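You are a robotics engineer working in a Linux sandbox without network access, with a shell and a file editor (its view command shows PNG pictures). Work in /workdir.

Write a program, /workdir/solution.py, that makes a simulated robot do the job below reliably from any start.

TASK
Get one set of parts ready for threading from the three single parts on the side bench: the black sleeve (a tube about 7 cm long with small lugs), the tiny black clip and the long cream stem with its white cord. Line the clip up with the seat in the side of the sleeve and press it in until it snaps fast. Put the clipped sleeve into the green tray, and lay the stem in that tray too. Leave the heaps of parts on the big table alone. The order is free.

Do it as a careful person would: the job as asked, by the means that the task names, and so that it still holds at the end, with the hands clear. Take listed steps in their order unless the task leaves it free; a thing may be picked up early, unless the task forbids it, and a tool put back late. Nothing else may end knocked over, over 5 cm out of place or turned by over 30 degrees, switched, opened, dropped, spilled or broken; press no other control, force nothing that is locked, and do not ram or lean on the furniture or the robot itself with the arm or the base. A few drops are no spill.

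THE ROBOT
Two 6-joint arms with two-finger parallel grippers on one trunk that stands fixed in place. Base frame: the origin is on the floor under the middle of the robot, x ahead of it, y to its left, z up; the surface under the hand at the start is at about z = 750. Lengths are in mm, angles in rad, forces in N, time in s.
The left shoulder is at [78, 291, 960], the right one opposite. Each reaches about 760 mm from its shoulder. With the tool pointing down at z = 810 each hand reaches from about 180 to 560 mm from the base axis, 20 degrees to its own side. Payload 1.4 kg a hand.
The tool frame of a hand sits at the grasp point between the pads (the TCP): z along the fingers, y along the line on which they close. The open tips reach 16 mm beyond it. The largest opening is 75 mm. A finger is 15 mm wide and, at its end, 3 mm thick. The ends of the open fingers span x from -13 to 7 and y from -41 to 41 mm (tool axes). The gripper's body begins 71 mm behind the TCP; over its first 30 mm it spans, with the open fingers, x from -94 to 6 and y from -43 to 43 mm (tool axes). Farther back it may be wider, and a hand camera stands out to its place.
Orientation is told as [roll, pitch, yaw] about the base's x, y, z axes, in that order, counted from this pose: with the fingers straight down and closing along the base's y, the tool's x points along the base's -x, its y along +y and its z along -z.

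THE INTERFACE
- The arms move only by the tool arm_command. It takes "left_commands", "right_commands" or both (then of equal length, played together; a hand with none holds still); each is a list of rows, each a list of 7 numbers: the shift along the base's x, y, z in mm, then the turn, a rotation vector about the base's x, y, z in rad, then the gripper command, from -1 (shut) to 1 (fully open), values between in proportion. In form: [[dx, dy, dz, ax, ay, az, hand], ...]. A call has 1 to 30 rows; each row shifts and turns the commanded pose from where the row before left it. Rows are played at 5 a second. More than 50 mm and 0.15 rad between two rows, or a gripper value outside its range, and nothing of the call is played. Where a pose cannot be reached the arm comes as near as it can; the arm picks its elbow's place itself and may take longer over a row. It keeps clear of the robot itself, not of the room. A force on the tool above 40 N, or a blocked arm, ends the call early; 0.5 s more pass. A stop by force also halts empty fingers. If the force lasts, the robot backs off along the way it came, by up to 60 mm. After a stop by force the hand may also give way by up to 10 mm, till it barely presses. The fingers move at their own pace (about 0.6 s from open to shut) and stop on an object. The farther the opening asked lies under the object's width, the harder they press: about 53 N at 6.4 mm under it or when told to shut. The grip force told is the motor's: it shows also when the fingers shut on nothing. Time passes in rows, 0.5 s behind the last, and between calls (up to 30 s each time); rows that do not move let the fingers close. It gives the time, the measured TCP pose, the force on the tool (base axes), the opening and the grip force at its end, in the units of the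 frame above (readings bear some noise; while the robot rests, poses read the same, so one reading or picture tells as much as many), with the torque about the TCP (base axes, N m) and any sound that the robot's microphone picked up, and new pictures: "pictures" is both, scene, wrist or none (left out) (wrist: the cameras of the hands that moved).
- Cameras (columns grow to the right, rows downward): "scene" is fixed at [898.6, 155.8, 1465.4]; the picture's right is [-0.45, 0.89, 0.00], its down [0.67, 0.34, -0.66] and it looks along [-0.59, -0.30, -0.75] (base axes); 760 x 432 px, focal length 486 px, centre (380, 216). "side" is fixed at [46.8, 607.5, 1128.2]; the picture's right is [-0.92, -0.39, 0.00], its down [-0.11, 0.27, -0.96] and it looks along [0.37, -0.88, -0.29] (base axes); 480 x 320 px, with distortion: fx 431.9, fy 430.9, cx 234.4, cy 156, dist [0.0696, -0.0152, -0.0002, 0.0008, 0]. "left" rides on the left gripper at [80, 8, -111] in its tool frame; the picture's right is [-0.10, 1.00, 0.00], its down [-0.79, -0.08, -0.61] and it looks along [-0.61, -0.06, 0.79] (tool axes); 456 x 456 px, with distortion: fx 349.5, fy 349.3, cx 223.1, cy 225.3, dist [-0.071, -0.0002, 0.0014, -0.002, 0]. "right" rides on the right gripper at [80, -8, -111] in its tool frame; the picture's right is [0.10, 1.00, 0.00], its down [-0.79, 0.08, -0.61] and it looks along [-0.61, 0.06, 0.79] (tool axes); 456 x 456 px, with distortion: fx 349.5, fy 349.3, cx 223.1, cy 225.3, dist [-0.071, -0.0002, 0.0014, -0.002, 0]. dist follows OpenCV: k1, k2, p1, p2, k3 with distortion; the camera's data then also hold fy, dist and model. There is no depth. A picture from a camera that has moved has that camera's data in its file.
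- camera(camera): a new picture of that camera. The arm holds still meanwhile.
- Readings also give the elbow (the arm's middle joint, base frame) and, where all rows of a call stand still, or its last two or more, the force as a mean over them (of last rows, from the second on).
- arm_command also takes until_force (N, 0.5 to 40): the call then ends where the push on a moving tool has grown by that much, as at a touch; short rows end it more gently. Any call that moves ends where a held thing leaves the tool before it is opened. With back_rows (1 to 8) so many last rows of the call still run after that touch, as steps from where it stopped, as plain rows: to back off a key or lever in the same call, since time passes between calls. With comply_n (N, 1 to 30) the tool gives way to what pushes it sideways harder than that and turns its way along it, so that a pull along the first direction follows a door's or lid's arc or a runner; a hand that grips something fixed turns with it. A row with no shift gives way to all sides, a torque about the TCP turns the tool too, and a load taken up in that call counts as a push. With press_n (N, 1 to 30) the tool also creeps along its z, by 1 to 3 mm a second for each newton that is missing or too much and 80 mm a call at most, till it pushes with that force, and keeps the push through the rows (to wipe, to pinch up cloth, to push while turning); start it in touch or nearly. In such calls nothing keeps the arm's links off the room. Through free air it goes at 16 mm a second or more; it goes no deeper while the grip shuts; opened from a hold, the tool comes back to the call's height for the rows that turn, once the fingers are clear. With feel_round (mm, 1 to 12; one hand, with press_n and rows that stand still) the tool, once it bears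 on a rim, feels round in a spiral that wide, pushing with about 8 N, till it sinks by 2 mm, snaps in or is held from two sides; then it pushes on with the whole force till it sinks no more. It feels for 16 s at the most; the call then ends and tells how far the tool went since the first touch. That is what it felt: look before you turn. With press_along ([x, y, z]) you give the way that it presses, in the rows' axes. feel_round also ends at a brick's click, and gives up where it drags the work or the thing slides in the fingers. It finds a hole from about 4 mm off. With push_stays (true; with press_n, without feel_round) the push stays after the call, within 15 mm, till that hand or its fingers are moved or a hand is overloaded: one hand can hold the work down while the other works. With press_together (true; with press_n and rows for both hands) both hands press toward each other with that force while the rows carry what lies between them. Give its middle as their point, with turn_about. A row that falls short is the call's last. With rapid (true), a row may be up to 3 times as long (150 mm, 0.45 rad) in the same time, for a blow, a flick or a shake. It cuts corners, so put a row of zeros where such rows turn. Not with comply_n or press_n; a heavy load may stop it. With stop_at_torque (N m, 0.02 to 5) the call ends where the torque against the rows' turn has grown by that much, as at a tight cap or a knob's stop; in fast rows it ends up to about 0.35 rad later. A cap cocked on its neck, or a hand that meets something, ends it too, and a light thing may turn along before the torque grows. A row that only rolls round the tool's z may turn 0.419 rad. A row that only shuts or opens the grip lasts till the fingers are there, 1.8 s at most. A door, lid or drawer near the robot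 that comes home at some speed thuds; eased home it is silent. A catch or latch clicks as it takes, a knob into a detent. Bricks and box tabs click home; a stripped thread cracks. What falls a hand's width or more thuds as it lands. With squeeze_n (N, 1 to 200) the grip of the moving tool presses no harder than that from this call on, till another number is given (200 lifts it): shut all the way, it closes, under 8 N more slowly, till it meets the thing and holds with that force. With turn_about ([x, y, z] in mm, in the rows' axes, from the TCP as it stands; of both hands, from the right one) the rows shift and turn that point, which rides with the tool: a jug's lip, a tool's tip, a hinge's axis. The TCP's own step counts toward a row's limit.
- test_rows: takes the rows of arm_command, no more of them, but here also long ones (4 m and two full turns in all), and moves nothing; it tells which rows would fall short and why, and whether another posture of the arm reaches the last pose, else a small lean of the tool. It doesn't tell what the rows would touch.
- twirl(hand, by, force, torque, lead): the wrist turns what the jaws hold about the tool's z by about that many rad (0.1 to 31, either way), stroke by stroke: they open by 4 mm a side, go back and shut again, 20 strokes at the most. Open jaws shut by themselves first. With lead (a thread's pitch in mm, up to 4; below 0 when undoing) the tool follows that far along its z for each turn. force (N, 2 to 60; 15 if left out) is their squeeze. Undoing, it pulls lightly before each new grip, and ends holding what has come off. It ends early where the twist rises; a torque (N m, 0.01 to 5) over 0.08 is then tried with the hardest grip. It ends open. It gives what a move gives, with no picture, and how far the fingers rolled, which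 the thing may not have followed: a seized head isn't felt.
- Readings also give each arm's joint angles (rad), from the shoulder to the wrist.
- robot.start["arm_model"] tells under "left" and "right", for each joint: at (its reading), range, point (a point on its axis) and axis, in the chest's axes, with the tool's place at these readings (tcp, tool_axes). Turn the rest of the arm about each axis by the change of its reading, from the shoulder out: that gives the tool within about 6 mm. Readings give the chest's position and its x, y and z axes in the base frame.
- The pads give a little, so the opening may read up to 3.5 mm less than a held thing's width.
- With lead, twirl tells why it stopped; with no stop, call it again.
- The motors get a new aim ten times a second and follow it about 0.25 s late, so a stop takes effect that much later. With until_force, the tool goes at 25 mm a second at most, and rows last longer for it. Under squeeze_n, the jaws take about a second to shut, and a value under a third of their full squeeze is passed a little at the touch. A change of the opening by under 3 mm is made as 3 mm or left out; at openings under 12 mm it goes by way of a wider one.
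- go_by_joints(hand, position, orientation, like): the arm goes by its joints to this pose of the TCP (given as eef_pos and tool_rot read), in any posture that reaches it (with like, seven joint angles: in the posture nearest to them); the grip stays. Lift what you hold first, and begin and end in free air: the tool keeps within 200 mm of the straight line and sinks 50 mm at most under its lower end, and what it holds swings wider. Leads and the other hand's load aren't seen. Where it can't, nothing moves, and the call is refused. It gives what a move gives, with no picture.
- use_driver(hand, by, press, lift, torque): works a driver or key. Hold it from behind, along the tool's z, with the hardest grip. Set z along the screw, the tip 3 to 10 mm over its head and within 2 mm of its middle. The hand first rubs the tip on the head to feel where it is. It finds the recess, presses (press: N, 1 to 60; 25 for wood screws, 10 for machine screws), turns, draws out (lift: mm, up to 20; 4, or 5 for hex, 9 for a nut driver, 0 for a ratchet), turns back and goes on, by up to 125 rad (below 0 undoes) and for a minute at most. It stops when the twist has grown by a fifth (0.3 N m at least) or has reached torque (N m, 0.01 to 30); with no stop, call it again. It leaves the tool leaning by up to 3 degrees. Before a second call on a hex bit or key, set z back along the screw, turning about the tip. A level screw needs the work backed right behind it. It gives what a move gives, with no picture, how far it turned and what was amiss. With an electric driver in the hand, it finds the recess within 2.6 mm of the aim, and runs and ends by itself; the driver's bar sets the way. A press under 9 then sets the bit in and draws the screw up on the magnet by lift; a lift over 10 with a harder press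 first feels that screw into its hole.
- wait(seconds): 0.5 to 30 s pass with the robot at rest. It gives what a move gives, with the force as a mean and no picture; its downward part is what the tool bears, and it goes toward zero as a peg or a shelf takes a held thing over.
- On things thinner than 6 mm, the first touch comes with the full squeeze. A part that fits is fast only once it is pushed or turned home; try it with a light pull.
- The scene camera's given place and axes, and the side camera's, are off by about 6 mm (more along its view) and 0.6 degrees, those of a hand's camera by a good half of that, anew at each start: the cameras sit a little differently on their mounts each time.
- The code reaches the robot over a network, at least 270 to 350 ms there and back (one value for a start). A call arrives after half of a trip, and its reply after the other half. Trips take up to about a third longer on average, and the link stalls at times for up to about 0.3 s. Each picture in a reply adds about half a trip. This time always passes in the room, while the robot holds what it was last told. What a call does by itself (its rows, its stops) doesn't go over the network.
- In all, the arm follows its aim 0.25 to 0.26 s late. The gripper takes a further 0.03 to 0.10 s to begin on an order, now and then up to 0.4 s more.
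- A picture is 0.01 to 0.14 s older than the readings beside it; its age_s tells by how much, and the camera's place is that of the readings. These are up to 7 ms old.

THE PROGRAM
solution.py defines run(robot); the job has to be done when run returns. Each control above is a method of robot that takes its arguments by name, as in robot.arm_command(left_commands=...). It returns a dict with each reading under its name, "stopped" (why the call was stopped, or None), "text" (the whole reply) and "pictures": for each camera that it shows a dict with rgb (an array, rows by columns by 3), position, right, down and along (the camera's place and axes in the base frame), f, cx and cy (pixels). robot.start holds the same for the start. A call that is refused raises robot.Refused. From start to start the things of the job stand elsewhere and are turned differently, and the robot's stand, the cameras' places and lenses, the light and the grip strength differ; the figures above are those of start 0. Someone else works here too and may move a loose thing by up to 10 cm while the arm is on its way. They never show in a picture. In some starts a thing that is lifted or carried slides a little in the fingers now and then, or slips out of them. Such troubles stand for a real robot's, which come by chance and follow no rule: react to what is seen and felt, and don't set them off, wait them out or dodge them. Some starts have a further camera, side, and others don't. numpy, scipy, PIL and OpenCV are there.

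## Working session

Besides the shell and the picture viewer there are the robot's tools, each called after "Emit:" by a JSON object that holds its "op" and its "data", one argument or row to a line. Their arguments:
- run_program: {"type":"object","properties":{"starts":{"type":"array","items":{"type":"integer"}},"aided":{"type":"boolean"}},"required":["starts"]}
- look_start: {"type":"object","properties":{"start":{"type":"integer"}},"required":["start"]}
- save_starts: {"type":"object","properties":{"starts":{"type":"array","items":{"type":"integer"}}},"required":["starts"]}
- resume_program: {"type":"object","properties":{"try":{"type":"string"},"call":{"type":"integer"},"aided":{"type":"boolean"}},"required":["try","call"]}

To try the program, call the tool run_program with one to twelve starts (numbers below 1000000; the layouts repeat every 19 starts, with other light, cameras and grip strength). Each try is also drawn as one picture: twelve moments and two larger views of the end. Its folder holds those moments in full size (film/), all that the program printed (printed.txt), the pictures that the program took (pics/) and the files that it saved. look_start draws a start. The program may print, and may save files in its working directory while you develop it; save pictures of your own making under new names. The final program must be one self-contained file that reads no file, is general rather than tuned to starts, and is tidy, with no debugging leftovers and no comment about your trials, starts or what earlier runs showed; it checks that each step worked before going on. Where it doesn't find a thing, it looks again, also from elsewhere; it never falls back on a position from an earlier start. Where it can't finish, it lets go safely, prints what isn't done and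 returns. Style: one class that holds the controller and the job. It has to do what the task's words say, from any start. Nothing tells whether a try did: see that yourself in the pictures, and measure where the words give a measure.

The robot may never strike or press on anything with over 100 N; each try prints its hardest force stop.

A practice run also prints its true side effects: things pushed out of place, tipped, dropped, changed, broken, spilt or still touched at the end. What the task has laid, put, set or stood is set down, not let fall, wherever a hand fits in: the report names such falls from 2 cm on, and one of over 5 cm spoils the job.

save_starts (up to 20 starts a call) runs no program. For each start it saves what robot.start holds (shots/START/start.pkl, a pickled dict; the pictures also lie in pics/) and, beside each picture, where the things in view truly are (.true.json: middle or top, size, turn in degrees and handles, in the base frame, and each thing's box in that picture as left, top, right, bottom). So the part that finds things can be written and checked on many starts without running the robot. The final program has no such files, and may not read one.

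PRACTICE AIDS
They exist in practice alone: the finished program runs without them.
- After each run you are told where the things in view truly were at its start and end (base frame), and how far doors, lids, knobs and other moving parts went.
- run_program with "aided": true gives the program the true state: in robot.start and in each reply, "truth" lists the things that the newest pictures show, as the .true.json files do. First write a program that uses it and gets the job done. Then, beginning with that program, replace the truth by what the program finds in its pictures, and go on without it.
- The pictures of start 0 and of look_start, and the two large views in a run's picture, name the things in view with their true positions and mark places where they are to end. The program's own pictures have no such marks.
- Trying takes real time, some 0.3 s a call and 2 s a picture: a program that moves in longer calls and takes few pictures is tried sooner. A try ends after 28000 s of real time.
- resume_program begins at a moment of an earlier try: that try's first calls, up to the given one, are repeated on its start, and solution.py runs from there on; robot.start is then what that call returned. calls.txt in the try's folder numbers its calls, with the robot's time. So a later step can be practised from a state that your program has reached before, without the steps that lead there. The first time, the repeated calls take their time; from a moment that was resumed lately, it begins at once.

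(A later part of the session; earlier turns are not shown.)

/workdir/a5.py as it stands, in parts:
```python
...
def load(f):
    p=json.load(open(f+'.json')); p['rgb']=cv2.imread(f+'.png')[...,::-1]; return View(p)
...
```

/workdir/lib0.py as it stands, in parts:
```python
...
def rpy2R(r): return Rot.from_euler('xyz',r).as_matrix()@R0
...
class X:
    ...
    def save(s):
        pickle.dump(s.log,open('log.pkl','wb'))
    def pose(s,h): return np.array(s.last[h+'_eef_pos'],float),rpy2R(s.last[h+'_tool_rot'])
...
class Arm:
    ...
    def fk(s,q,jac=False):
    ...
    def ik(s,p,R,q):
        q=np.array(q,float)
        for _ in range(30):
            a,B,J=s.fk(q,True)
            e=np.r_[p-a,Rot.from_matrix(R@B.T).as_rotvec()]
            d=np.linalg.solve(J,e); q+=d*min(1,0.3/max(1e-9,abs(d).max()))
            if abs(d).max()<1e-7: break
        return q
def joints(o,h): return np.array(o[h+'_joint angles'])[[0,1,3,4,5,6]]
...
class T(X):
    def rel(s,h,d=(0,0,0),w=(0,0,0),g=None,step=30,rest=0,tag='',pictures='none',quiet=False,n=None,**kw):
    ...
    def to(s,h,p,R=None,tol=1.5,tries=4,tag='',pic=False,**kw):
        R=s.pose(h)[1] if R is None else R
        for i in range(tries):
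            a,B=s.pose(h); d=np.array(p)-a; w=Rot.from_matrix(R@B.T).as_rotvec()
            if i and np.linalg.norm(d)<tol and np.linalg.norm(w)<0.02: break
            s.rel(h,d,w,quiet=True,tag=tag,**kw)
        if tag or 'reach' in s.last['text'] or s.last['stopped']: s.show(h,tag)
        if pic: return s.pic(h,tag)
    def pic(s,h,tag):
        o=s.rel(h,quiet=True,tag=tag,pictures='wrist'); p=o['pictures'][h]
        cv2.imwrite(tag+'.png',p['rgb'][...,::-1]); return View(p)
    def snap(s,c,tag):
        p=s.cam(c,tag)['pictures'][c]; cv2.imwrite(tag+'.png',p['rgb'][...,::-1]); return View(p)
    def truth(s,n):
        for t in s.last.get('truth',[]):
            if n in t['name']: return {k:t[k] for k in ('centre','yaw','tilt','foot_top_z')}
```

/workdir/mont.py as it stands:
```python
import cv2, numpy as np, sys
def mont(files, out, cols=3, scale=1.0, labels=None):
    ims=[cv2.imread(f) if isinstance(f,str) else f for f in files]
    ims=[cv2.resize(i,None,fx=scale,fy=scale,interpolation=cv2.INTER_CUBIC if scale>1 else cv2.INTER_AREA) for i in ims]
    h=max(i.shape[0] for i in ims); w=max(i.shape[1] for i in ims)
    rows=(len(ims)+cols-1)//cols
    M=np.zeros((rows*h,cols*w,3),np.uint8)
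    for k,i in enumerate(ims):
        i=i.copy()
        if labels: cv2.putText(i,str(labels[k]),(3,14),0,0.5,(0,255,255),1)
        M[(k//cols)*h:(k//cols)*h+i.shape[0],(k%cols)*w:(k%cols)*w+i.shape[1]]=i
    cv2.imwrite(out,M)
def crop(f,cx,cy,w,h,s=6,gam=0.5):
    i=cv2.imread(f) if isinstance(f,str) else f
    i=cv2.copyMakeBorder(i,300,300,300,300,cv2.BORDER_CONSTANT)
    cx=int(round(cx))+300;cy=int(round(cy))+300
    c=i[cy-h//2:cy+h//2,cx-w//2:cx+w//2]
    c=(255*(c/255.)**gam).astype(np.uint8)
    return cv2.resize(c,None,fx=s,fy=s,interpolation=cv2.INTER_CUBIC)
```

View /workdir/v/scenes.png

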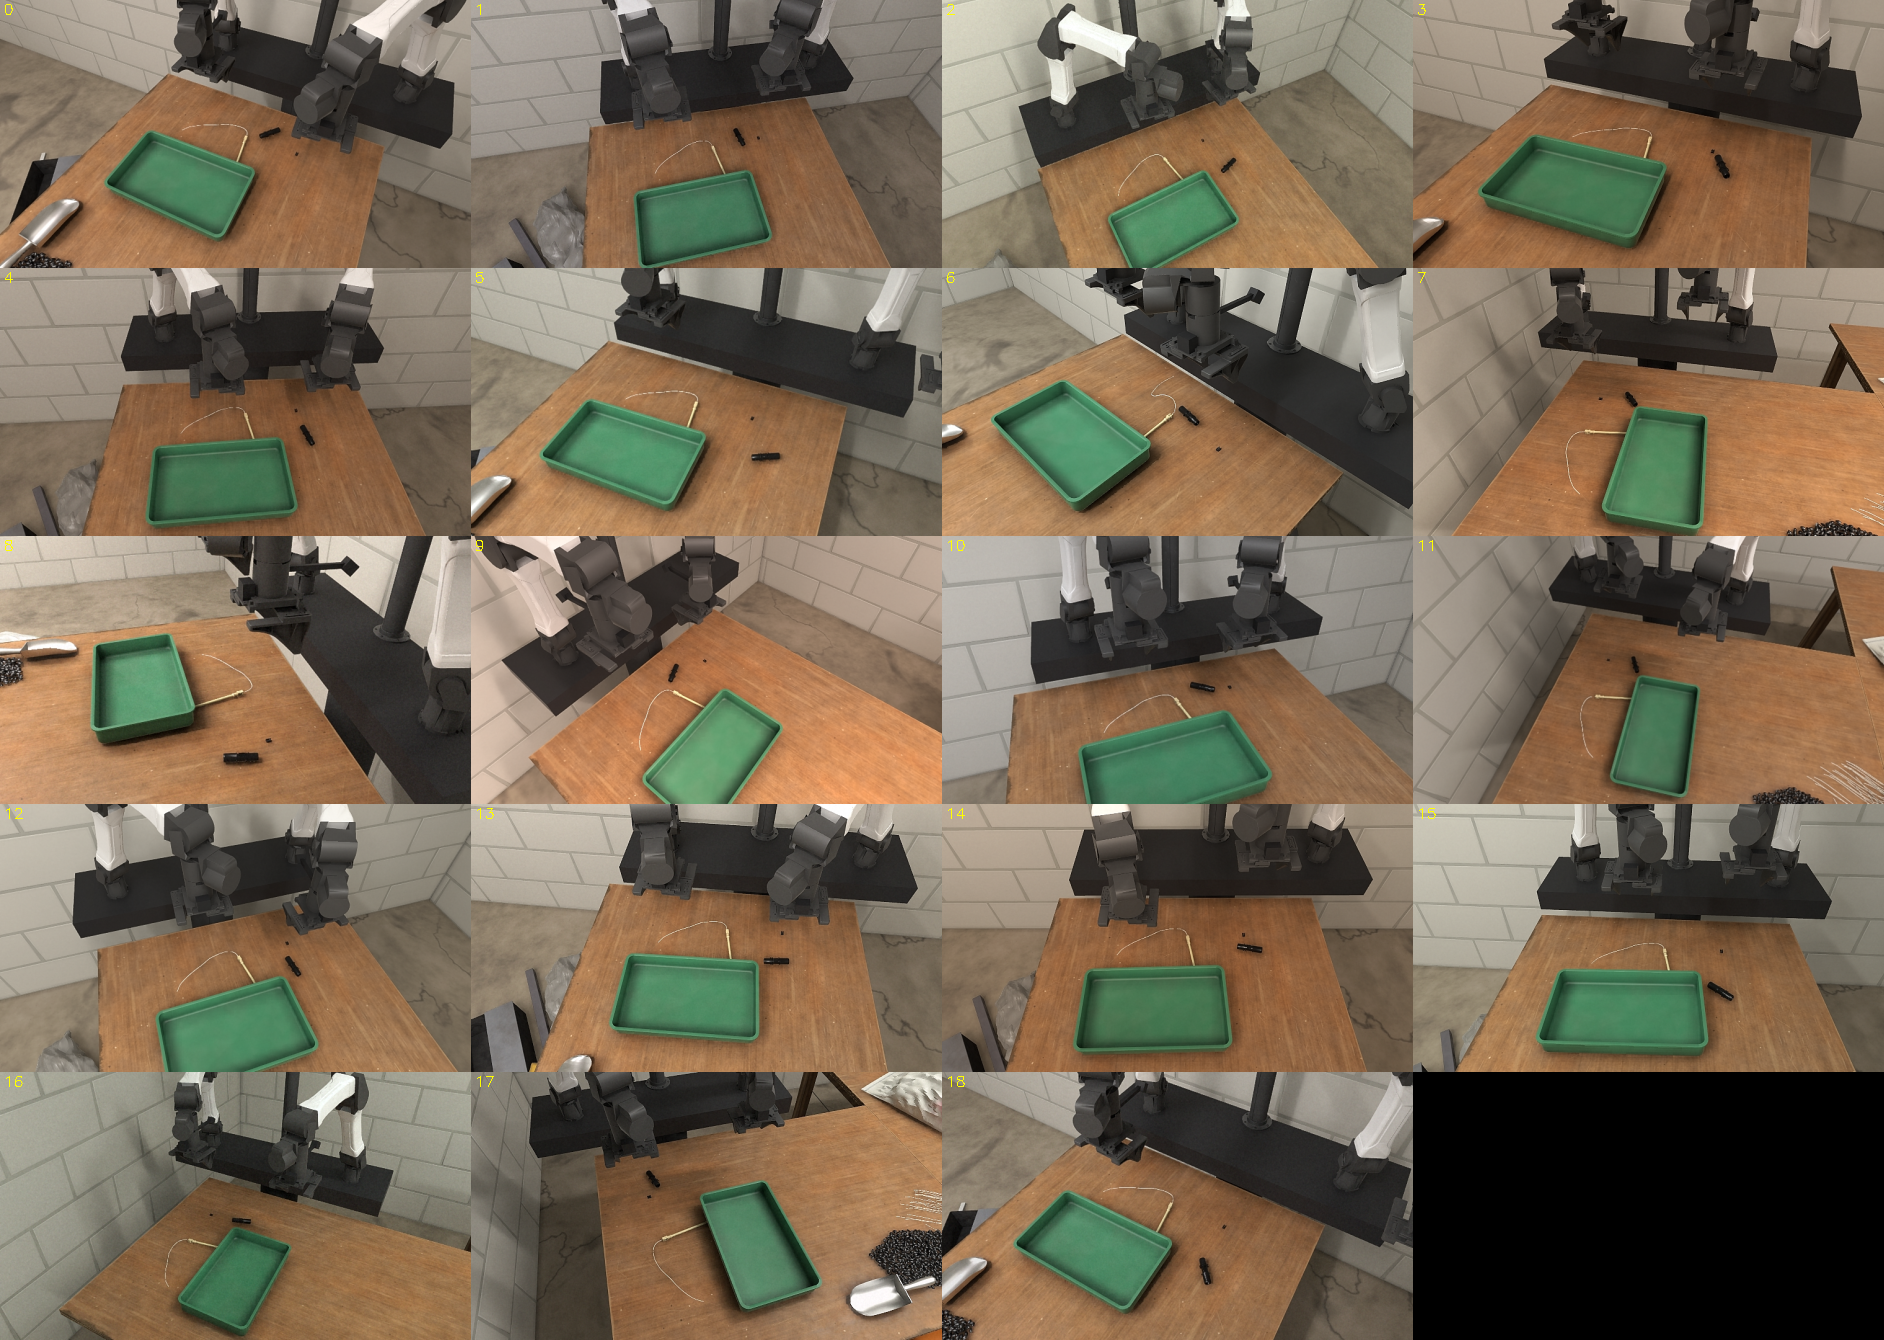

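```bash
cd /workdir && python3 -c "
import json,pickle
for i in range(19):
    d={}
    for c in ('scene','left','right','side'):
        for t in json.load(open(f'shots/{i}/pics/000_{c}.true.json'))['things']: d.setdefault(t['name'],t)
    s=pickle.load(open(f'shots/{i}/start.pkl','rb'))
    print(i,'; '.join(f\"{k.split()[-1]} {[int(a) for a in t.get('centre',[])]} {t.get('yaw')}\" for k,t in d.items() if 'goal' not in k and any(w in k for w in('spare','tray','cord'))),s['left_eef_pos'],s['right_eef_pos'])
print(json.load(open('shots/0/pics/000_scene.true.json')))
"
```

```text
0 sleeve [294, -32, 758] -39.0; tray [575, -173, 776] 2.0; stem [439, -74, 754] 10.0; cord [339, -191, 752] None [373.1, 122.4, 924.1] [342.7, -194.5, 966.2]
1 sleeve [269, 5, 758] 11.0; tray [525, -173, 776] 2.0; stem [389, -74, 754] 10.0; cord [289, -191, 752] None [262.2, 73.0, 1003.8] [319.3, -231.0, 1014.3]
2 sleeve [418, 144, 758] -70.0; tray [525, -123, 776] 2.0; stem [389, -24, 754] 10.0; cord [289, -141, 752] None [298.7, 150.2, 1009.5] [258.5, -88.1, 999.4]
3 sleeve [334, 154, 758] 30.0; tray [525, -123, 776] 2.0; stem [389, -24, 754] 10.0; cord [289, -141, 752] None [304.4, 138.7, 959.4] [292.6, -159.9, 1004.0]
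4 sleeve [432, 133, 758] 14.0; tray [575, -123, 776] 2.0; stem [439, -24, 754] 10.0; cord [339, -141, 752] None [368.3, 144.9, 923.9] [376.0, -123.8, 923.8]
5 sleeve [394, 142, 758] -62.0; tray [525, -173, 776] 2.0; stem [389, -74, 754] 10.0; cord [289, -191, 752] None [275.7, 442.7, 995.8] [285.4, -173.3, 1002.8]
6 sleeve [256, -53, 758] 83.0; tray [520, -176, 776] 3.0; stem [383, -76, 754] 7.0; cord [245, -162, 760] None [271.7, 37.4, 972.8] [278.8, -183.2, 1022.0]
7 sleeve [367, -20, 758] -142.0; tray [623, 125, 776] 92.0; stem [524, -11, 754] 100.0; cord [641, -111, 752] None [288.8, 170.4, 1023.4] [358.3, -163.3, 923.6]
8 sleeve [400, 204, 758] 168.0; tray [575, -73, 776] 2.0; stem [439, 26, 754] 10.0; cord [339, -91, 752] None [299.7, 148.5, 987.1] [302.4, -139.0, 1021.2]
9 sleeve [288, -89, 758] -64.0; tray [575, -223, 776] 2.0; stem [439, -124, 754] 10.0; cord [339, -241, 752] None [272.5, 24.5, 924.2] [288.3, -269.3, 1024.4]
10 sleeve [265, -5, 758] 52.0; tray [525, -173, 776] 2.0; stem [389, -74, 754] 10.0; cord [289, -191, 752] None [332.4, 46.2, 924.7] [333.5, -210.7, 955.2]
11 sleeve [382, -16, 758] 28.0; tray [623, 126, 776] 92.0; stem [524, -11, 754] 100.0; cord [641, -110, 752] None [344.9, 191.4, 957.1] [262.7, -71.5, 994.1]
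12 sleeve [420, 150, 758] 7.0; tray [575, -73, 776] 2.0; stem [439, 26, 754] 10.0; cord [339, -91, 752] None [388.6, 164.3, 923.8] [321.1, -86.8, 962.1]
13 sleeve [384, 51, 758] -85.0; tray [525, -173, 776] 2.0; stem [389, -74, 754] 10.0; cord [289, -191, 752] None [327.3, 62.9, 924.8] [322.2, -227.4, 969.0]
14 sleeve [332, 80, 758] -102.0; tray [525, -173, 776] 2.0; stem [389, -74, 754] 10.0; cord [289, -191, 752] None [261.7, 76.1, 1001.9] [332.0, -215.8, 923.2]
15 sleeve [439, 100, 758] 50.0; tray [525, -123, 776] 2.0; stem [389, -24, 754] 10.0; cord [289, -141, 752] None [307.8, 131.6, 999.0] [314.2, -110.6, 967.8]
16 sleeve [365, 0, 758] -71.0; tray [623, 125, 776] 92.0; stem [524, -11, 754] 100.0; cord [641, -111, 752] None [370.8, 200.7, 955.2] [355.6, -168.8, 952.0]
17 sleeve [316, -96, 758] 17.0; tray [623, 125, 776] 92.0; stem [524, -11, 754] 100.0; cord [641, -111, 752] None [341.4, 198.4, 923.5] [368.0, -140.4, 923.5]
18 sleeve [427, 92, 758] -139.0; tray [525, -173, 776] 2.0; stem [389, -74, 754] 10.0; cord [289, -191, 752] None [278.4, 437.8, 999.0] [348.3, -184.2, 964.7]
{'time_s': 0.0, 'things': [{'name': 'spare black sleeve', 'centre': [294.0, -32.0, 758.0], 'size': [68.0, 23.0, 17.0], 'yaw': -39.0, 'tilt': 0, 'foot_top_z': [750.0, 767.0], 'box': [418, 205, 453, 224]}, {'name': 'green tray', 'centre': [575.0, -173.0, 776.0], 'size': [200.0, 340.0, 45.0], 'yaw': 2.0, 'tilt': 1, 'foot_top_z': [750.0, 803.0], 'box': [168, 210, 411, 390]}, {'name': 'spare stem', 'centre': [439.0, -74.0, 754.0], 'size': [203.0, 12.0, 8.0], 'yaw': 10.0, 'tilt': 90, 'foot_top_z': [747.0, 762.0], 'box': [381, 219, 399, 261]}, {'name': 'loose clip', 'centre': [330.0, 70.0, 752.0], 'size': [12.0, 8.0, 5.0], 'yaw': 180.0, 'tilt': 0, 'foot_top_z': [750.0, 755.0]}, {'name': "stem's tied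 cord", 'centre': [339.0, -191.0, 752.0], 'corners': [[339.0, -92.0, 756.0], [311.0, -109.0, 754.0], [402.0, -289.0, 751.0], [402.0, -289.0, 751.0]], 'top_z': 756.0, 'box': [294, 200, 399, 218]}]}
```

```bash
cd /workdir && cat > a10.py <<'E'
exec(open('lib0.py').read())
np.set_printoptions(linewidth=200,suppress=True,precision=2)
s=pickle.load(open('shots/0/start.pkl','rb'))
for h in('left','right'):
    m=s['arm_model'][h]
    for k,v in m.items(): print(h,k,np.array(v).round(3).tolist())
h='right'
A=Arm(s['arm_model'][h],np.array(s['chest position']))
q0=joints(s,h)
for pitch in (0,-15,-30,-45):
  for yaw in (0,45,90,135):
    last=None;q=q0;first=None
    for r in range(300,750,5):
        p=np.array([60+r,-300,775.]); R=Rot.from_euler('y',np.radians(pitch)).as_matrix()@rpy2R([0,0,np.radians(yaw)])
        q=A.ik(p,R,q); a,B=A.fk(q)
        if np.linalg.norm(a-p)>1: break
        if ((q>A.rng[:,0])&(q<A.rng[:,1]))[:5].all(): last=(r,q.copy())
    print(pitch,yaw,last)
print(s.keys()); print(s['text'])
E
python3 a10.py
```

```text
left at [0.459, 0.505, 0.0, 1.412, 1.223, 1.563, 0.453]
left range [[-2.583, 3.019], [-1.536, 2.059], [0.0, 0.0], [0.035, 3.054], [-1.536, 1.536], [0.035, 3.107], [-2.059, 2.059]]
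left point [[60.0, 300.0, -40.9], [77.9, 291.1, 0.0], [77.9, 291.1, 0.0], [192.5, 234.5, 231.0], [417.4, 123.5, 204.2], [452.9, 106.0, 130.2], [417.4, 123.2, 94.9]]
left axis [[0.0, 0.0, -1.0], [0.443, 0.897, 0.0], [0.0, 0.0, 0.0], [0.443, 0.897, 0.0], [0.443, 0.897, 0.0], [0.897, -0.443, 0.002], [0.002, 0.008, 1.0]]Traceback (most recent call last):
  File "/workdir/a10.py", line 6, in <module>
    for k,v in m.items(): print(h,k,np.array(v).round(3).tolist())
                                    ~~~~~~~~~~~~~~~~~^^^
numpy._core._exceptions._UFuncOutputCastingError: Cannot cast ufunc 'multiply' output from dtype('float64') to dtype('bool') with casting rule 'same_kind'
```

```bash
cd /workdir && sed -i 's/np.array(v).round(3).tolist()/v/' a10.py && python3 a10.py
```

```text
left at [0.45867, 0.50527, 0.0, 1.41215, 1.2226, 1.56312, 0.45326]
left range [[-2.58309, 3.01942], [-1.53589, 2.05949], [0.0, 0.0], [0.03491, 3.05433], [-1.53589, 1.53589], [0.03491, 3.10669], [-2.05949, 2.05949]]
left point [[60.0, 300.0, -40.9], [77.9, 291.1, 0.0], [77.9, 291.1, 0.0], [192.5, 234.5, 231.0], [417.4, 123.5, 204.2], [452.9, 106.0, 130.2], [417.4, 123.2, 94.9]]
left axis [[0.0, 0.0, -1.0], [0.4428, 0.8966, 0.0], [0.0, 0.0, 0.0], [0.4428, 0.8966, 0.0], [0.4428, 0.8966, 0.0], [0.8966, -0.4428, 0.0015], [0.0021, 0.0076, 1.0]]
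left slides [False, False, False, False, False, False, False]
left tcp [373.2, 122.4, -36.0]
left tool_axes [[-1.0, 0.0054, 0.0021], [0.0054, 1.0, -0.0076], [-0.0021, -0.0076, -1.0]]
right at [0.30945, 0.27279, 0.0, 1.56888, 1.29922, 1.56486, 0.30945]
right range [[-2.58309, 3.01942], [-1.53589, 2.05949], [0.0, 0.0], [0.03491, 3.05433], [-1.53589, 1.53589], [0.03491, 3.10669], [-2.05949, 2.05949]]
right point [[60.0, -300.0, -40.9], [79.0, -293.9, 0.0], [79.0, -293.9, 0.0], [146.8, -272.2, 254.2], [386.9, -195.5, 246.5], [424.6, -183.4, 172.5], [386.9, -195.3, 137.2]]
right axis [[0.0, 0.0, 1.0], [-0.3045, 0.9525, 0.0], [0.0, 0.0, 0.0], [-0.3045, 0.9525, 0.0], [-0.3045, 0.9525, 0.0], [-0.9525, -0.3045, -0.0006], [-0.0012, 0.0058, -1.0]]
right slides [False, False, False, False, False, False, False]
right tcp [342.8, -194.5, 6.3]
right tool_axes [[-1.0, 0.0, 0.0012], [0.0, 1.0, 0.0058], [-0.0012, 0.0058, -1.0]]
0 0 (485, array([0.  , 1.34, 0.49, 1.31, 1.57, 0.  ]))
0 45 (500, array([ 0.06,  1.4 ,  0.37,  1.37,  1.57, -0.73]))
0 90 (530, array([ 0.08,  1.4 ,  0.37,  1.37,  1.57, -1.49]))
0 135 (560, array([ 0.06,  1.35,  0.46,  1.33,  1.57, -2.3 ]))
-15 0 (550, array([0.  , 1.36, 0.43, 1.08, 1.57, 0.  ]))
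-15 45 (560, array([ 0.06,  1.34,  0.5 ,  1.05,  1.59, -0.73]))
-15 90 (590, array([ 0.08,  1.35,  0.49,  1.03,  1.59, -1.49]))
-15 135 (625, array([ 0.06,  1.44,  0.35,  1.09,  1.59, -2.3 ]))
-30 0 (615, array([0.  , 1.42, 0.37, 0.83, 1.57, 0.  ]))
-30 45 (625, array([ 0.05,  1.41,  0.41,  0.8 ,  1.6 , -0.74]))
-30 90 (650, array([ 0.08,  1.41,  0.48,  0.73,  1.61, -1.5 ]))
-30 135 (680, array([ 0.05,  1.47,  0.42,  0.73,  1.6 , -2.31]))
-45 0 (670, array([0.  , 1.41, 0.51, 0.44, 1.57, 0.  ]))
-45 45 (680, array([ 0.05,  1.45,  0.46,  0.45,  1.61, -0.75]))
-45 90 (700, array([ 0.08,  1.48,  0.49,  0.39,  1.62, -1.52]))
-45 135 (725, array([ 0.05,  1.59,  0.34,  0.42,  1.61, -2.32]))
dict_keys(['stopped', 'text', 'clock', 'left_eef_pos', 'left_tool_rot', 'left_force', 'left_moment', 'left_finger_gap', 'left_finger_force', 'left_joint angles', 'left_elbow', 'right_eef_pos', 'right_tool_rot', 'right_force', 'right_moment', 'right_finger_gap', 'right_finger_force', 'right_joint angles', 'right_elbow', 'chest position', 'chest axes', 'pictures', 'arm_model'])
clock: 0.0
left_eef_pos: [373.1, 122.4, 924.1]
left_tool_rot: [-0.007, 0.002, -0.005]
left_force: [0.0, 0.2, -0.3]
left_moment: [-0.01, -0.02, -0.01]
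left_finger_gap: 75.0
left_finger_force: 0.0
left_joint angles: [0.459, 0.506, 0.0, 1.412, 1.223, 1.564, 0.454]
left_elbow: [193.0, 235.0, 1191.0]
right_eef_pos: [342.7, -194.5, 966.2]
right_tool_rot: [0.005, 0.002, 0.0]
right_force: [-0.4, -0.7, 0.0]
right_moment: [0.02, 0.01, 0.01]
right_finger_gap: 75.0
right_finger_force: 0.0
right_joint angles: [0.309, 0.272, 0.0, 1.569, 1.299, 1.566, 0.309]
right_elbow: [147.0, -272.0, 1214.0]
chest position: [-0.1, -0.1, 960.0]
chest axes: [[1.0, 0.0, 0.0], [0.0, 1.0, 0.0], [0.0, 0.0, 1.0]]
```

```bash
cd /workdir && cat > e10.py <<'E'
def run(robot):
    x=T(robot); h='right'
    x.to('left',[250,420,980],rpy2R([0,0,0]),tries=1)
    a=np.radians(10); u=np.array([np.cos(a),np.sin(a),0]); c=np.array([439,-74,754.])
    g=c-55*u
    R=rpy2R([0,0,a])
    x.to(h,g+[0,0,70],R,pic=True,tag='a')
    x.to(h,g+[0,0,28],R,g=-0.1,pic=True,tag='b')
    x.rel(h,[0,0,-18],tag='dn'); x.pic(h,'c')
    x.rel(h,g=-1,rest=5,squeeze_n=25,tag='shut')
    x.rel(h,[0,0,6],tag='up')
    for i in range(3):
        x.rel(h,-30*u,step=10,tag='pull',pictures='both'); print(x.truth('spare stem'),x.truth('tray'))
    for i in range(5):
        x.rel(h,[10,0,55],step=20,tag='lift',pictures='both'); print(x.truth('spare stem'),[t for t in x.last['truth'] if 'cord' in t['name']])
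        x.snap('side',f'side{i}')
    x.save()
E
cat lib0.py e10.py > solution.py
```

```text
(no output)
```

Emit:
{"op": "run_program", "data": {
  "starts": [0],
  "aided": true
}}

```text
start 0: the program ran to its end; ended at 38 s after 26 calls; force stops 0; side effects: finished tray was pushed out of place; spare stem is still touched; picture: runs/016_start0/film.png
truly, at the start (base frame, mm): spare black sleeve middle [294.0, -32.0, 758.0], turned -39.0 degrees; green tray middle [575.0, -173.0, 776.0], turned 2.0 degrees; spare stem middle [439.0, -74.0, 754.0], turned 10.0 degrees; loose clip middle [330.0, 70.0, 752.0], turned 180.0 degrees; stem's tied cord middle [339.0, -191.0, 752.0]
truly, at the end (base frame, mm): spare black sleeve middle [294.0, -32.0, 758.0], turned -39.0 degrees; green tray middle [554.0, -188.0, 875.0], turned 16.0 degrees; spare stem middle [383.0, -86.0, 975.0], turned 13.0 degrees; stem's tied cord middle [260.0, -119.0, 918.0]; white tip middle [474.0, -64.0, 922.0], turned to -63.9 degrees (shut 0.0, open 90.0); loose clip middle [330.0, 70.0, 752.0], turned 180.0 degrees
truly, parts that move: white tip turns from 0 (shut) to 90 (open) degrees: -57.6 at the start, -63.9 to -57.6 on the way, -63.9 at the end
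}
pull r 24.0 [331.4, -93.2, 767.1] [-0.2 -0.1 10.1] F [6.1, 2.3, -2.6] gap 5.1 27.5
{'centre': [383.0, -83.0, 755.0], 'yaw': 12.0, 'tilt': 90, 'foot_top_z': [747.0, 762.0]} {'centre': [536.0, -174.0, 776.0], 'yaw': 10.0, 'tilt': 1, 'foot_top_z': [750.0, 803.0]}
pull r 25.8 [299.0, -99.2, 767.4] [-0.4  0.2 10.2] F [3.5, 2.2, -2.8] gap 5.1 27.5
{'centre': [350.0, -89.0, 755.0], 'yaw': 12.0, 'tilt': 90, 'foot_top_z': [747.0, 763.0]} {'centre': [512.0, -173.0, 776.0], 'yaw': 14.0, 'tilt': 1, 'foot_top_z': [750.0, 803.0]}
lift r 27.7 [301.3, -101.4, 818.0] [-1.   1.6  9.9] F [-0.4, 0.5, -3.7] gap 5.1 27.9
{'centre': [350.0, -89.0, 796.0], 'yaw': 12.0, 'tilt': 89, 'foot_top_z': [769.0, 823.0]} [{'name': "stem's tied cord", 'centre': [280.0, -177.0, 770.0], 'corners': [[252.0, -111.0, 817.0], [230.0, -144.0, 792.0], [354.0, -225.0, 751.0], [376.0, -222.0, 751.0]], 'top_z': 820.0}]
lift r 30.2 [312.7, -100.0, 871.4] [-1.   1.7  9.9] F [-2.0, -0.3, -4.1] gap 5.1 28.0
{'centre': [360.0, -88.0, 846.0], 'yaw': 12.0, 'tilt': 90, 'foot_top_z': [813.0, 879.0]} [{'name': "stem's tied cord", 'centre': [269.0, -159.0, 798.0], 'corners': [[264.0, -109.0, 874.0], [235.0, -132.0, 833.0], [342.0, -218.0, 754.0], [342.0, -218.0, 754.0]], 'top_z': 877.0}]
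lift r 32.7 [324.6, -101.5, 927.3] [-1.   1.9 10. ] F [-2.3, -1.1, -2.5] gap 5.1 27.9
{'centre': [372.0, -89.0, 900.0], 'yaw': 12.0, 'tilt': 90, 'foot_top_z': [862.0, 938.0]} [{'name': "stem's tied cord", 'centre': [252.0, -130.0, 838.0], 'corners': [[277.0, -110.0, 932.0], [236.0, -122.0, 858.0], [291.0, -168.0, 751.0], [291.0, -168.0, 751.0]], 'top_z': 936.0}]
lift r 35.0 [334.8, -100.3, 992.7] [-0.1  0.5 10.1] F [-6.8, -3.1, -4.5] gap 5.1 27.6
{'centre': [381.0, -87.0, 963.0], 'yaw': 13.0, 'tilt': 91, 'foot_top_z': [918.0, 1008.0]} [{'name': "stem's tied cord", 'centre': [252.0, -117.0, 905.0], 'corners': [[289.0, -108.0, 1002.0], [243.0, -115.0, 851.0], [244.0, -117.0, 885.0], [289.0, -108.0, 1002.0]], 'top_z': 1007.0}]
lift r 37.0 [337.1, -99.5, 1005.5] [-0.2  0.7 10.1] F [-7.1, -4.3, -4.8] gap 5.1 27.2 right hand out of reach, approached as far as the arm can: row 1 (row 1: joint 4 at its end (1 is at the shoulder); short by 3.0 mm and 0.0 rad)
{'centre': [383.0, -86.0, 975.0], 'yaw': 13.0, 'tilt': 91, 'foot_top_z': [929.0, 1021.0]} [{'name': "stem's tied cord", 'centre': [267.0, -126.0, 917.0], 'corners': [[259.0, -122.0, 963.0], [258.0, -125.0, 941.0], [283.0, -140.0, 801.0], [292.0, -107.0, 1016.0]], 'top_z': 1020.0}]
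```

View /workdir/runs/016_start0/film.png

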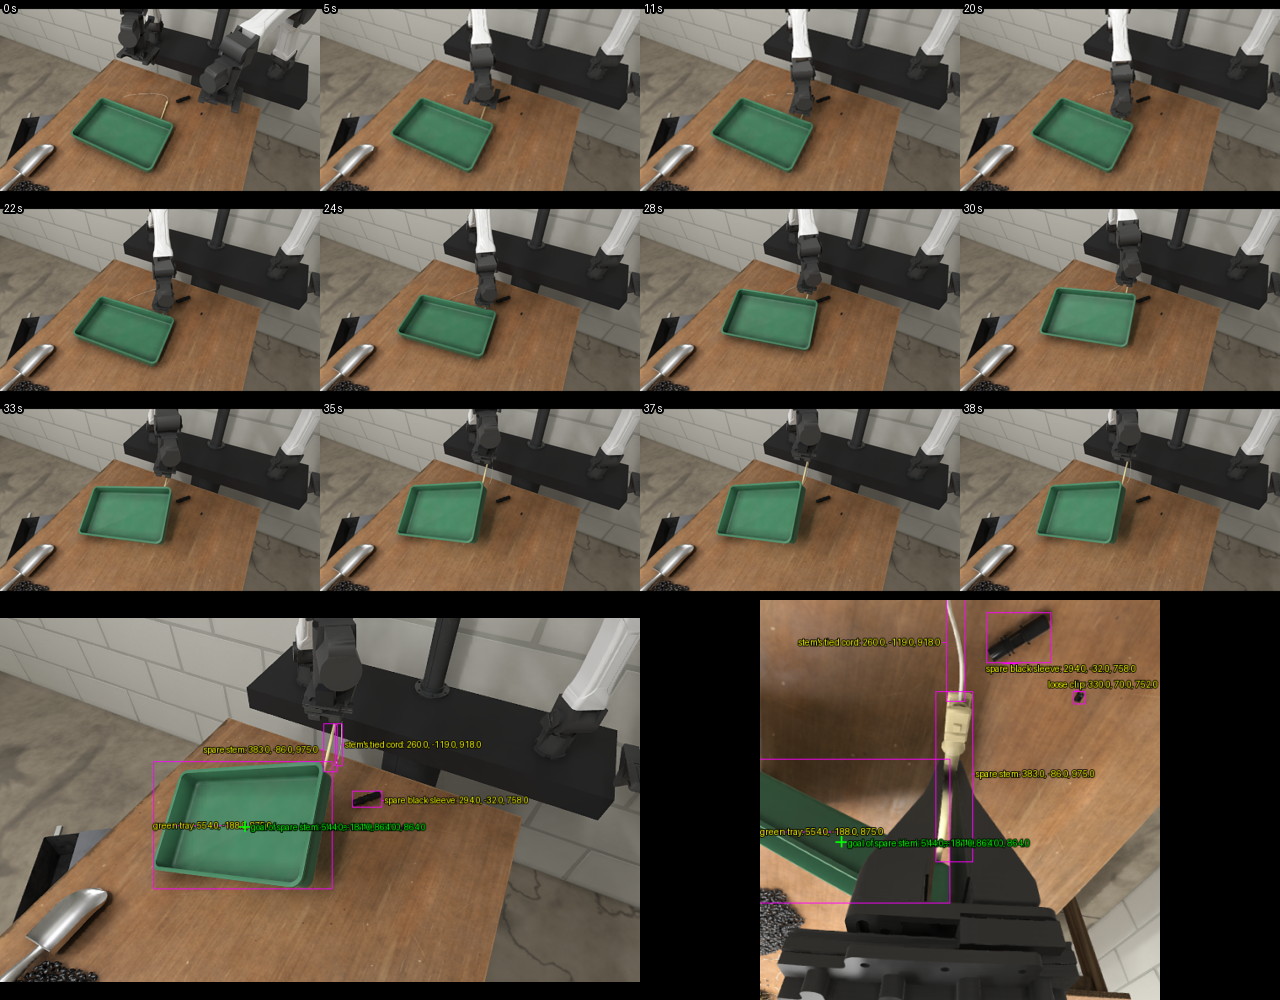

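```bash
cd /workdir && head -12 runs/016_start0/printed.txt; ls runs/016_start0/pics | grep png; python3 -c "
from mont import *
import glob
mont(sorted(glob.glob('runs/016_start0/pics/*_right.png'))[1:7]+sorted(glob.glob('runs/016_start0/side*.png'))[:3],'v/m.png',3,1.2)"
```

```text
a r 6.4 [385.1, -83.0, 823.3] [ 0.  -0.3 10. ] F [-3.7, -2.8, 0.1] gap 75.0 0.1
b r 12.4 [382.9, -84.7, 780.5] [-0.3  0.6 10.2] F [-2.8, -2.2, 0.6] gap 34.2 0.0
dn r 14.8 [386.5, -82.7, 768.6] [-0.1  0.  10.2] F [-2.1, -2.0, 2.4] gap 34.2 0.1
shut r 19.6 [387.8, -83.0, 766.7] [-0.1 -0.5 10.1] F [-0.7, 0.2, 0.3] gap 5.1 28.0
up r 20.6 [387.3, -83.3, 767.2] [-0.1 -0.4 10.1] F [1.7, 1.3, -0.7] gap 5.1 27.4
pull r 22.1 [361.5, -88.9, 767.3] [ 0.  -0.6 10. ] F [5.1, 3.1, -2.7] gap 5.1 27.5
{'centre': [413.0, -79.0, 755.0], 'yaw': 12.0, 'tilt': 90, 'foot_top_z': [747.0, 762.0]} {'centre': [558.0, -175.0, 776.0], 'yaw': 6.0, 'tilt': 1, 'foot_top_z': [750.0, 803.0]}
pull r 24.0 [331.4, -93.2, 767.1] [-0.2 -0.1 10.1] F [6.1, 2.3, -2.6] gap 5.1 27.5
{'centre': [383.0, -83.0, 755.0], 'yaw': 12.0, 'tilt': 90, 'foot_top_z': [747.0, 762.0]} {'centre': [536.0, -174.0, 776.0], 'yaw': 10.0, 'tilt': 1, 'foot_top_z': [750.0, 803.0]}
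pull r 25.8 [299.0, -99.2, 767.4] [-0.4  0.2 10.2] F [3.5, 2.2, -2.8] gap 5.1 27.5
{'centre': [350.0, -89.0, 755.0], 'yaw': 12.0, 'tilt': 90, 'foot_top_z': [747.0, 763.0]} {'centre': [512.0, -173.0, 776.0], 'yaw': 14.0, 'tilt': 1, 'foot_top_z': [750.0, 803.0]}
lift r 27.7 [301.3, -101.4, 818.0] [-1.   1.6  9.9] F [-0.4, 0.5, -3.7] gap 5.1 27.9
000_left.png
000_right.png
000_scene.png
000_side.png
005_right.png
011_right.png
013_right.png
017_right.png
017_scene.png
018_right.png
018_scene.png
019_right.png
019_scene.png
020_right.png
020_scene.png
021_side.png
022_right.png
022_scene.png
023_side.png
024_right.png
024_scene.png
025_side.png
026_right.png
026_scene.png
027_side.png
028_right.png
028_scene.png
029_side.png
```

View /workdir/v/m.png

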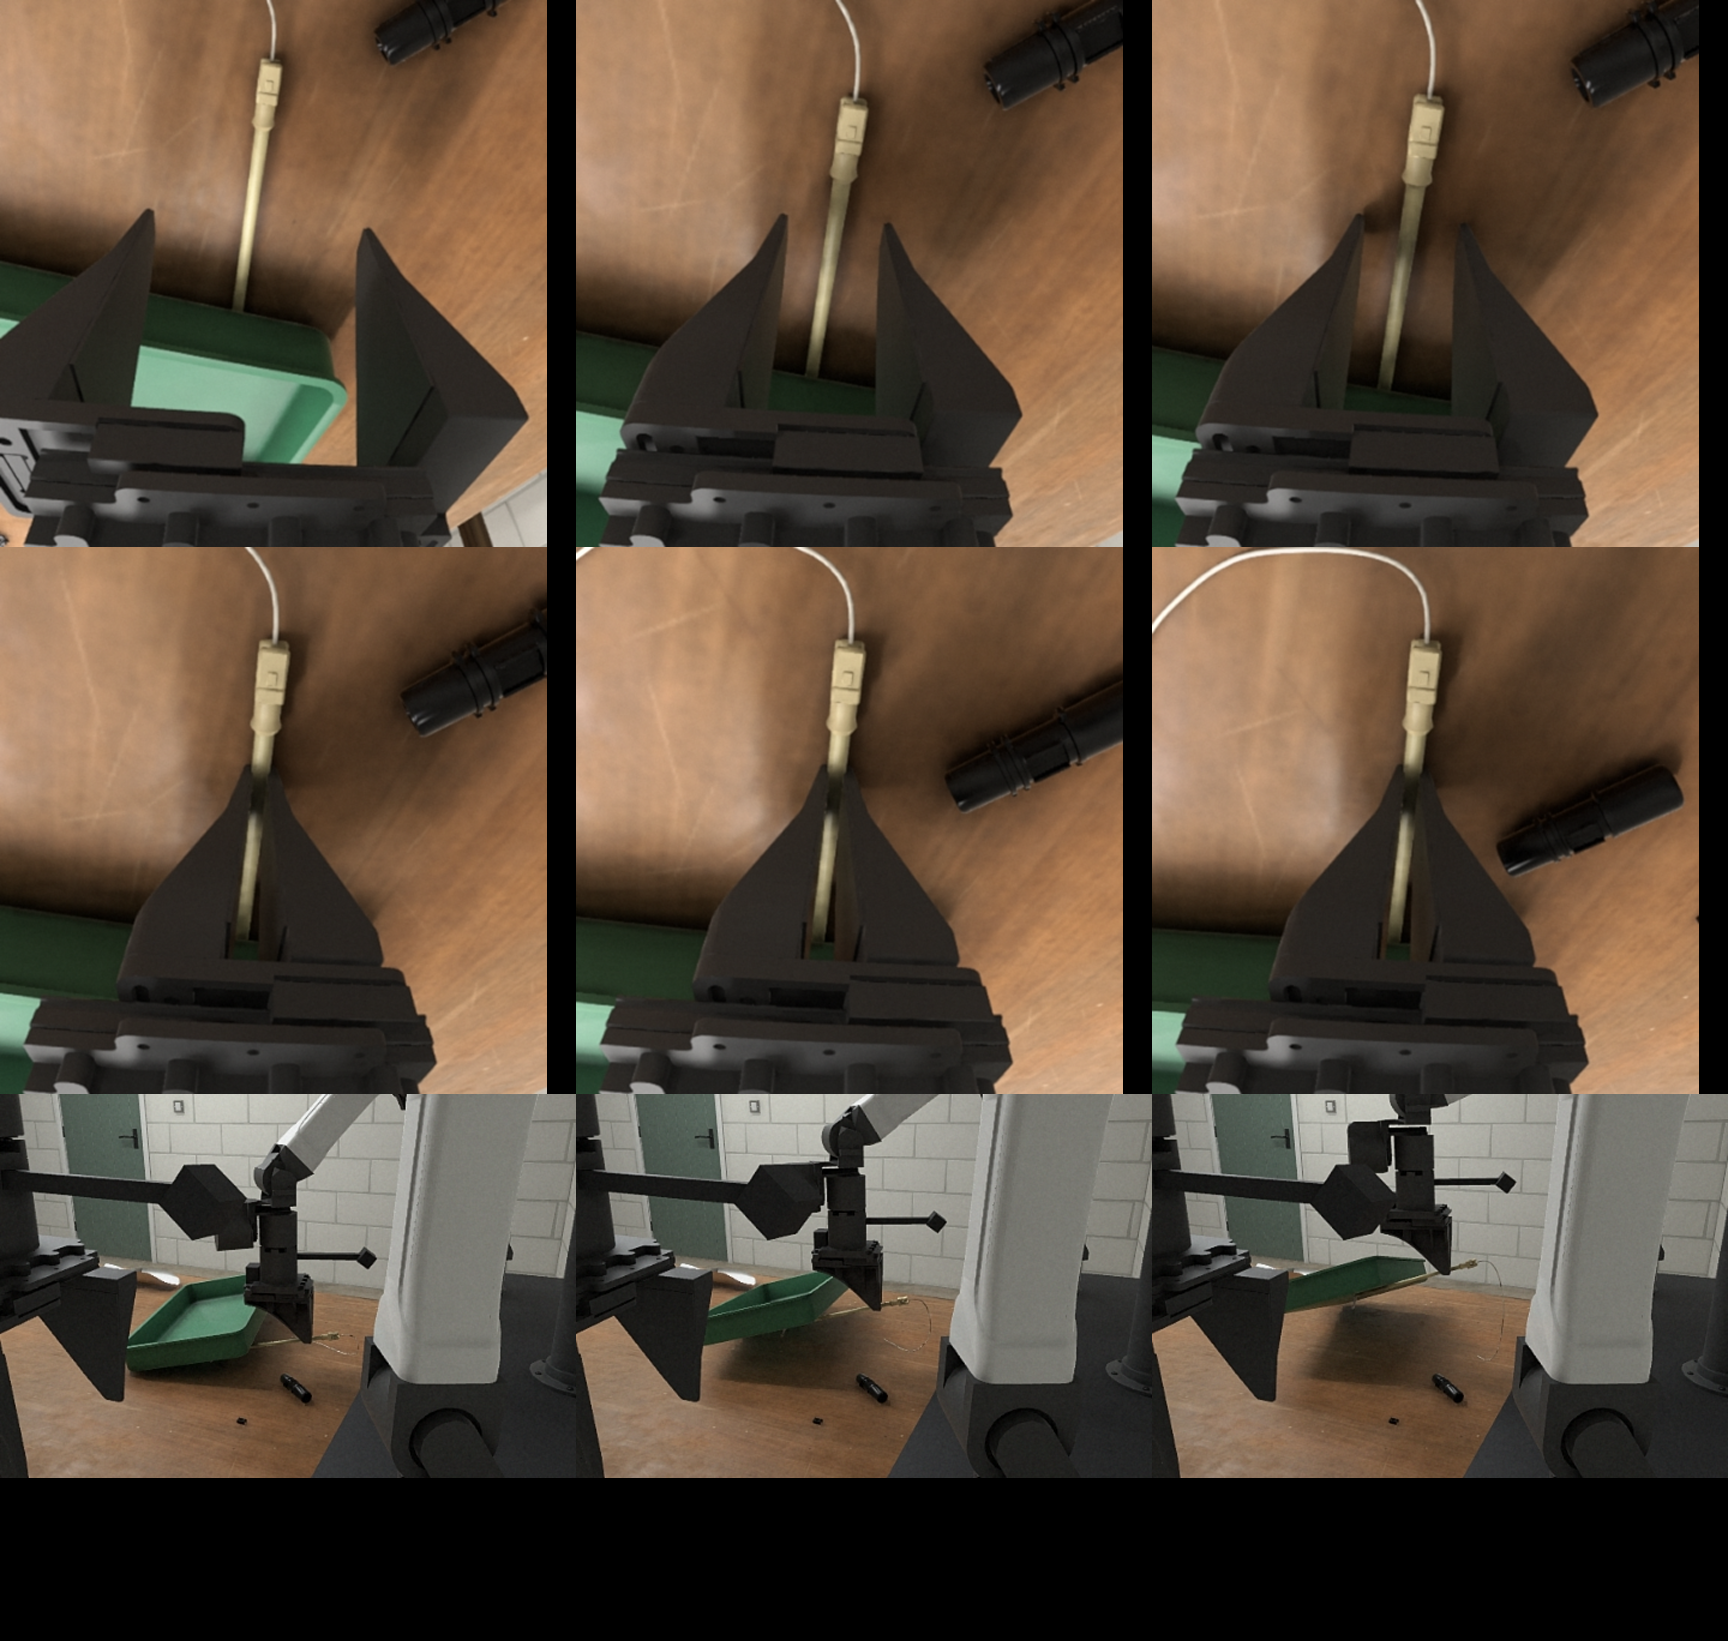

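```bash
cd /workdir
cat > e11.py <<'E'
def run(robot):
    x=T(robot)
    x.to('left',[250,300,950],rpy2R([0,0,0]),tries=1)
    h='right'
    R=rpy2R([0,0,np.radians(92)])
    w=np.array([575-97+3,-173-90-3,800.])
    x.to(h,w+[0,0,70],R,g=0.2,pic=True,tag='ta')
    x.to(h,w+[0,0,-8],R,pic=True,tag='tb')
    x.rel(h,g=-1,rest=5,squeeze_n=40,tag='shut',pictures='both');print(x.truth('spare stem'),x.truth('tray'))
    x.to(h,x.pose(h)[0]+[0,0,18],tag='tc',tries=2,pictures='both');print(x.truth('spare stem'),x.truth('tray'))
    h='left'
    a=np.radians(10); u=np.array([np.cos(a),np.sin(a),0]); c=np.array([439,-74,754.])
    g=c-55*u
    R=rpy2R([0,np.radians(-15),a])
    x.to(h,g+[0,0,90],R,pic=True,tag='a')
    x.to(h,g+[0,0,28],R,g=-0.1,pic=True,tag='b')
    x.rel(h,[0,0,-18],tag='dn'); x.pic(h,'c')
    x.rel(h,g=-1,rest=5,squeeze_n=25,tag='shut')
    x.rel(h,[0,0,6],tag='up')
    for i in range(2):
        x.rel(h,-45*u,step=10,tag='pull',pictures='both'); print(x.truth('spare stem'),x.truth('tray'))
    x.rel(h,g=-0.3,rest=2);x.rel(h,[0,0,80],pictures='both');print(x.truth('spare stem'),x.truth('tray'))
    x.to('left',[250,300,950],rpy2R([0,0,0]),tries=1)
    h='right'
    x.to(h,x.pose(h)[0]-[0,0,22],tag='td',tries=1,step=5)
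    x.rel(h,g=0,rest=2);x.rel(h,[0,0,80],pictures='both');print(x.truth('spare stem'),x.truth('tray'))
    x.save()
E
cat lib0.py e11.py > solution.py
```

```text
(no output)
```

Emit:
{"op": "run_program", "data": {
  "starts": [0],
  "aided": true
}}

```text
start 0: the program ran to its end; ended at 59 s after 33 calls; force stops 0; side effects: none; picture: runs/017_start0/film.png
truly, at the start (base frame, mm): spare black sleeve middle [294.0, -32.0, 758.0], turned -39.0 degrees; green tray middle [575.0, -173.0, 776.0], turned 2.0 degrees; spare stem middle [439.0, -74.0, 754.0], turned 10.0 degrees; loose clip middle [330.0, 70.0, 752.0], turned 180.0 degrees; stem's tied cord middle [339.0, -191.0, 752.0]
truly, at the end (base frame, mm): spare black sleeve middle [294.0, -32.0, 758.0], turned -39.0 degrees; green tray middle [576.0, -168.0, 775.0], turned 4.0 degrees; spare stem middle [362.0, -84.0, 754.0], turned 16.0 degrees; stem's tied cord middle [301.0, -195.0, 752.0]; white tip middle [472.0, -53.0, 752.0], turned to -1.8 degrees (shut 0.0, open 90.0); loose clip middle [330.0, 70.0, 752.0], turned 180.0 degrees; steel scoop middle [850.0, -400.0, 771.0], turned 0.0 degrees
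truly, parts that move: white tip turns from 0 (shut) to 90 (open) degrees: -1.2 at the start, -1.8 to -1.2 on the way, -1.8 at the end
ta r 8.0 [481.7, -265.9, 869.3] [-0.2  0.  92.1] F [-2.4, -0.5, 0.3] gap 45.0 0.1
tb r 14.2 [478.9, -267.5, 789.2] [ 0.5  0.1 92. ] F [-1.4, 0.5, -1.7] gap 45.0 0.1
shut r 19.0 [477.3, -267.4, 790.1] [ 0.8  0.1 92.1] F [2.9, 0.3, 0.0] gap 2.7 52.1
{'centre': [437.0, -74.0, 754.0], 'yaw': 10.0, 'tilt': 90, 'foot_top_z': [747.0, 762.0]} {'centre': [569.0, -169.0, 777.0], 'yaw': 5.0, 'tilt': 1, 'foot_top_z': [751.0, 803.0]}
tc r 21.9 [477.1, -268.1, 811.9] [ 0.9  0.3 92.1] F [-3.5, -1.3, -3.0] gap 2.7 51.7
{'centre': [437.0, -74.0, 755.0], 'yaw': 10.0, 'tilt': 90, 'foot_top_z': [747.0, 762.0]} {'centre': [569.0, -170.0, 798.0], 'yaw': 5.0, 'tilt': 1, 'foot_top_z': [773.0, 823.0]}
a l 29.3 [384.4, -83.2, 841.5] [  0.3 -14.8  10. ] F [2.7, -2.3, 0.9] gap 75.0 0.1
b l 32.9 [384.2, -84.5, 781.8] [  0.2 -15.1  10. ] F [0.0, -0.5, 0.5] gap 33.3 0.1
dn l 35.4 [384.8, -84.3, 769.3] [  0.  -15.2  10.1] F [-3.9, 5.1, 5.2] gap 33.4 0.4
shut l 40.1 [382.4, -81.1, 769.0] [  1.1 -15.    9.3] F [-1.0, 0.9, 3.8] gap 5.0 27.4
up l 41.2 [382.6, -81.0, 769.3] [  1.  -15.    9.3] F [0.8, -0.8, 2.5] gap 5.0 27.7
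pull l 43.1 [352.8, -90.1, 769.5] [ -0.7 -17.2  10.6] F [5.7, -3.7, 2.6] gap 5.0 27.3
{'centre': [409.0, -73.0, 757.0], 'yaw': 16.0, 'tilt': 90, 'foot_top_z': [750.0, 763.0]} {'centre': [570.0, -170.0, 800.0], 'yaw': 5.0, 'tilt': 1, 'foot_top_z': [775.0, 824.0]}
pull l 45.4 [307.1, -101.2, 769.9] [ -0.7 -17.3  10.6] F [5.2, -4.5, 2.2] gap 5.0 27.8
{'centre': [363.0, -85.0, 756.0], 'yaw': 16.0, 'tilt': 90, 'foot_top_z': [750.0, 763.0]} {'centre': [570.0, -170.0, 800.0], 'yaw': 5.0, 'tilt': 1, 'foot_top_z': [775.0, 824.0]}
 l 47.4 [307.6, -107.2, 770.5] [ -2.2 -17.3  11.1] F [4.1, -3.8, 1.7] gap 25.8 0.0
 l 48.9 [295.4, -92.7, 837.5] [  1.6 -14.9   9.8] F [2.3, -4.4, -2.6] gap 25.9 0.0
{'centre': [363.0, -85.0, 755.0], 'yaw': 16.0, 'tilt': 90, 'foot_top_z': [747.0, 762.0]} {'centre': [571.0, -170.0, 800.0], 'yaw': 5.0, 'tilt': 1, 'foot_top_z': [776.0, 824.0]}
td r 54.8 [483.8, -266.7, 802.5] [-0.8  0.1 92.1] F [0.8, -0.9, -0.3] gap 2.7 51.3
 r 56.5 [489.4, -265.2, 802.9] [-2.2  0.  92.1] F [0.7, 1.2, -1.0] gap 37.6 0.0
 r 58.0 [491.0, -266.7, 877.3] [-1.9 -0.1 92. ] F [-1.9, 0.5, -3.2] gap 37.6 0.1
{'centre': [362.0, -84.0, 754.0], 'yaw': 16.0, 'tilt': 90, 'foot_top_z': [747.0, 762.0]} {'centre': [576.0, -168.0, 775.0], 'yaw': 4.0, 'tilt': 1, 'foot_top_z': [750.0, 799.0]}
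```

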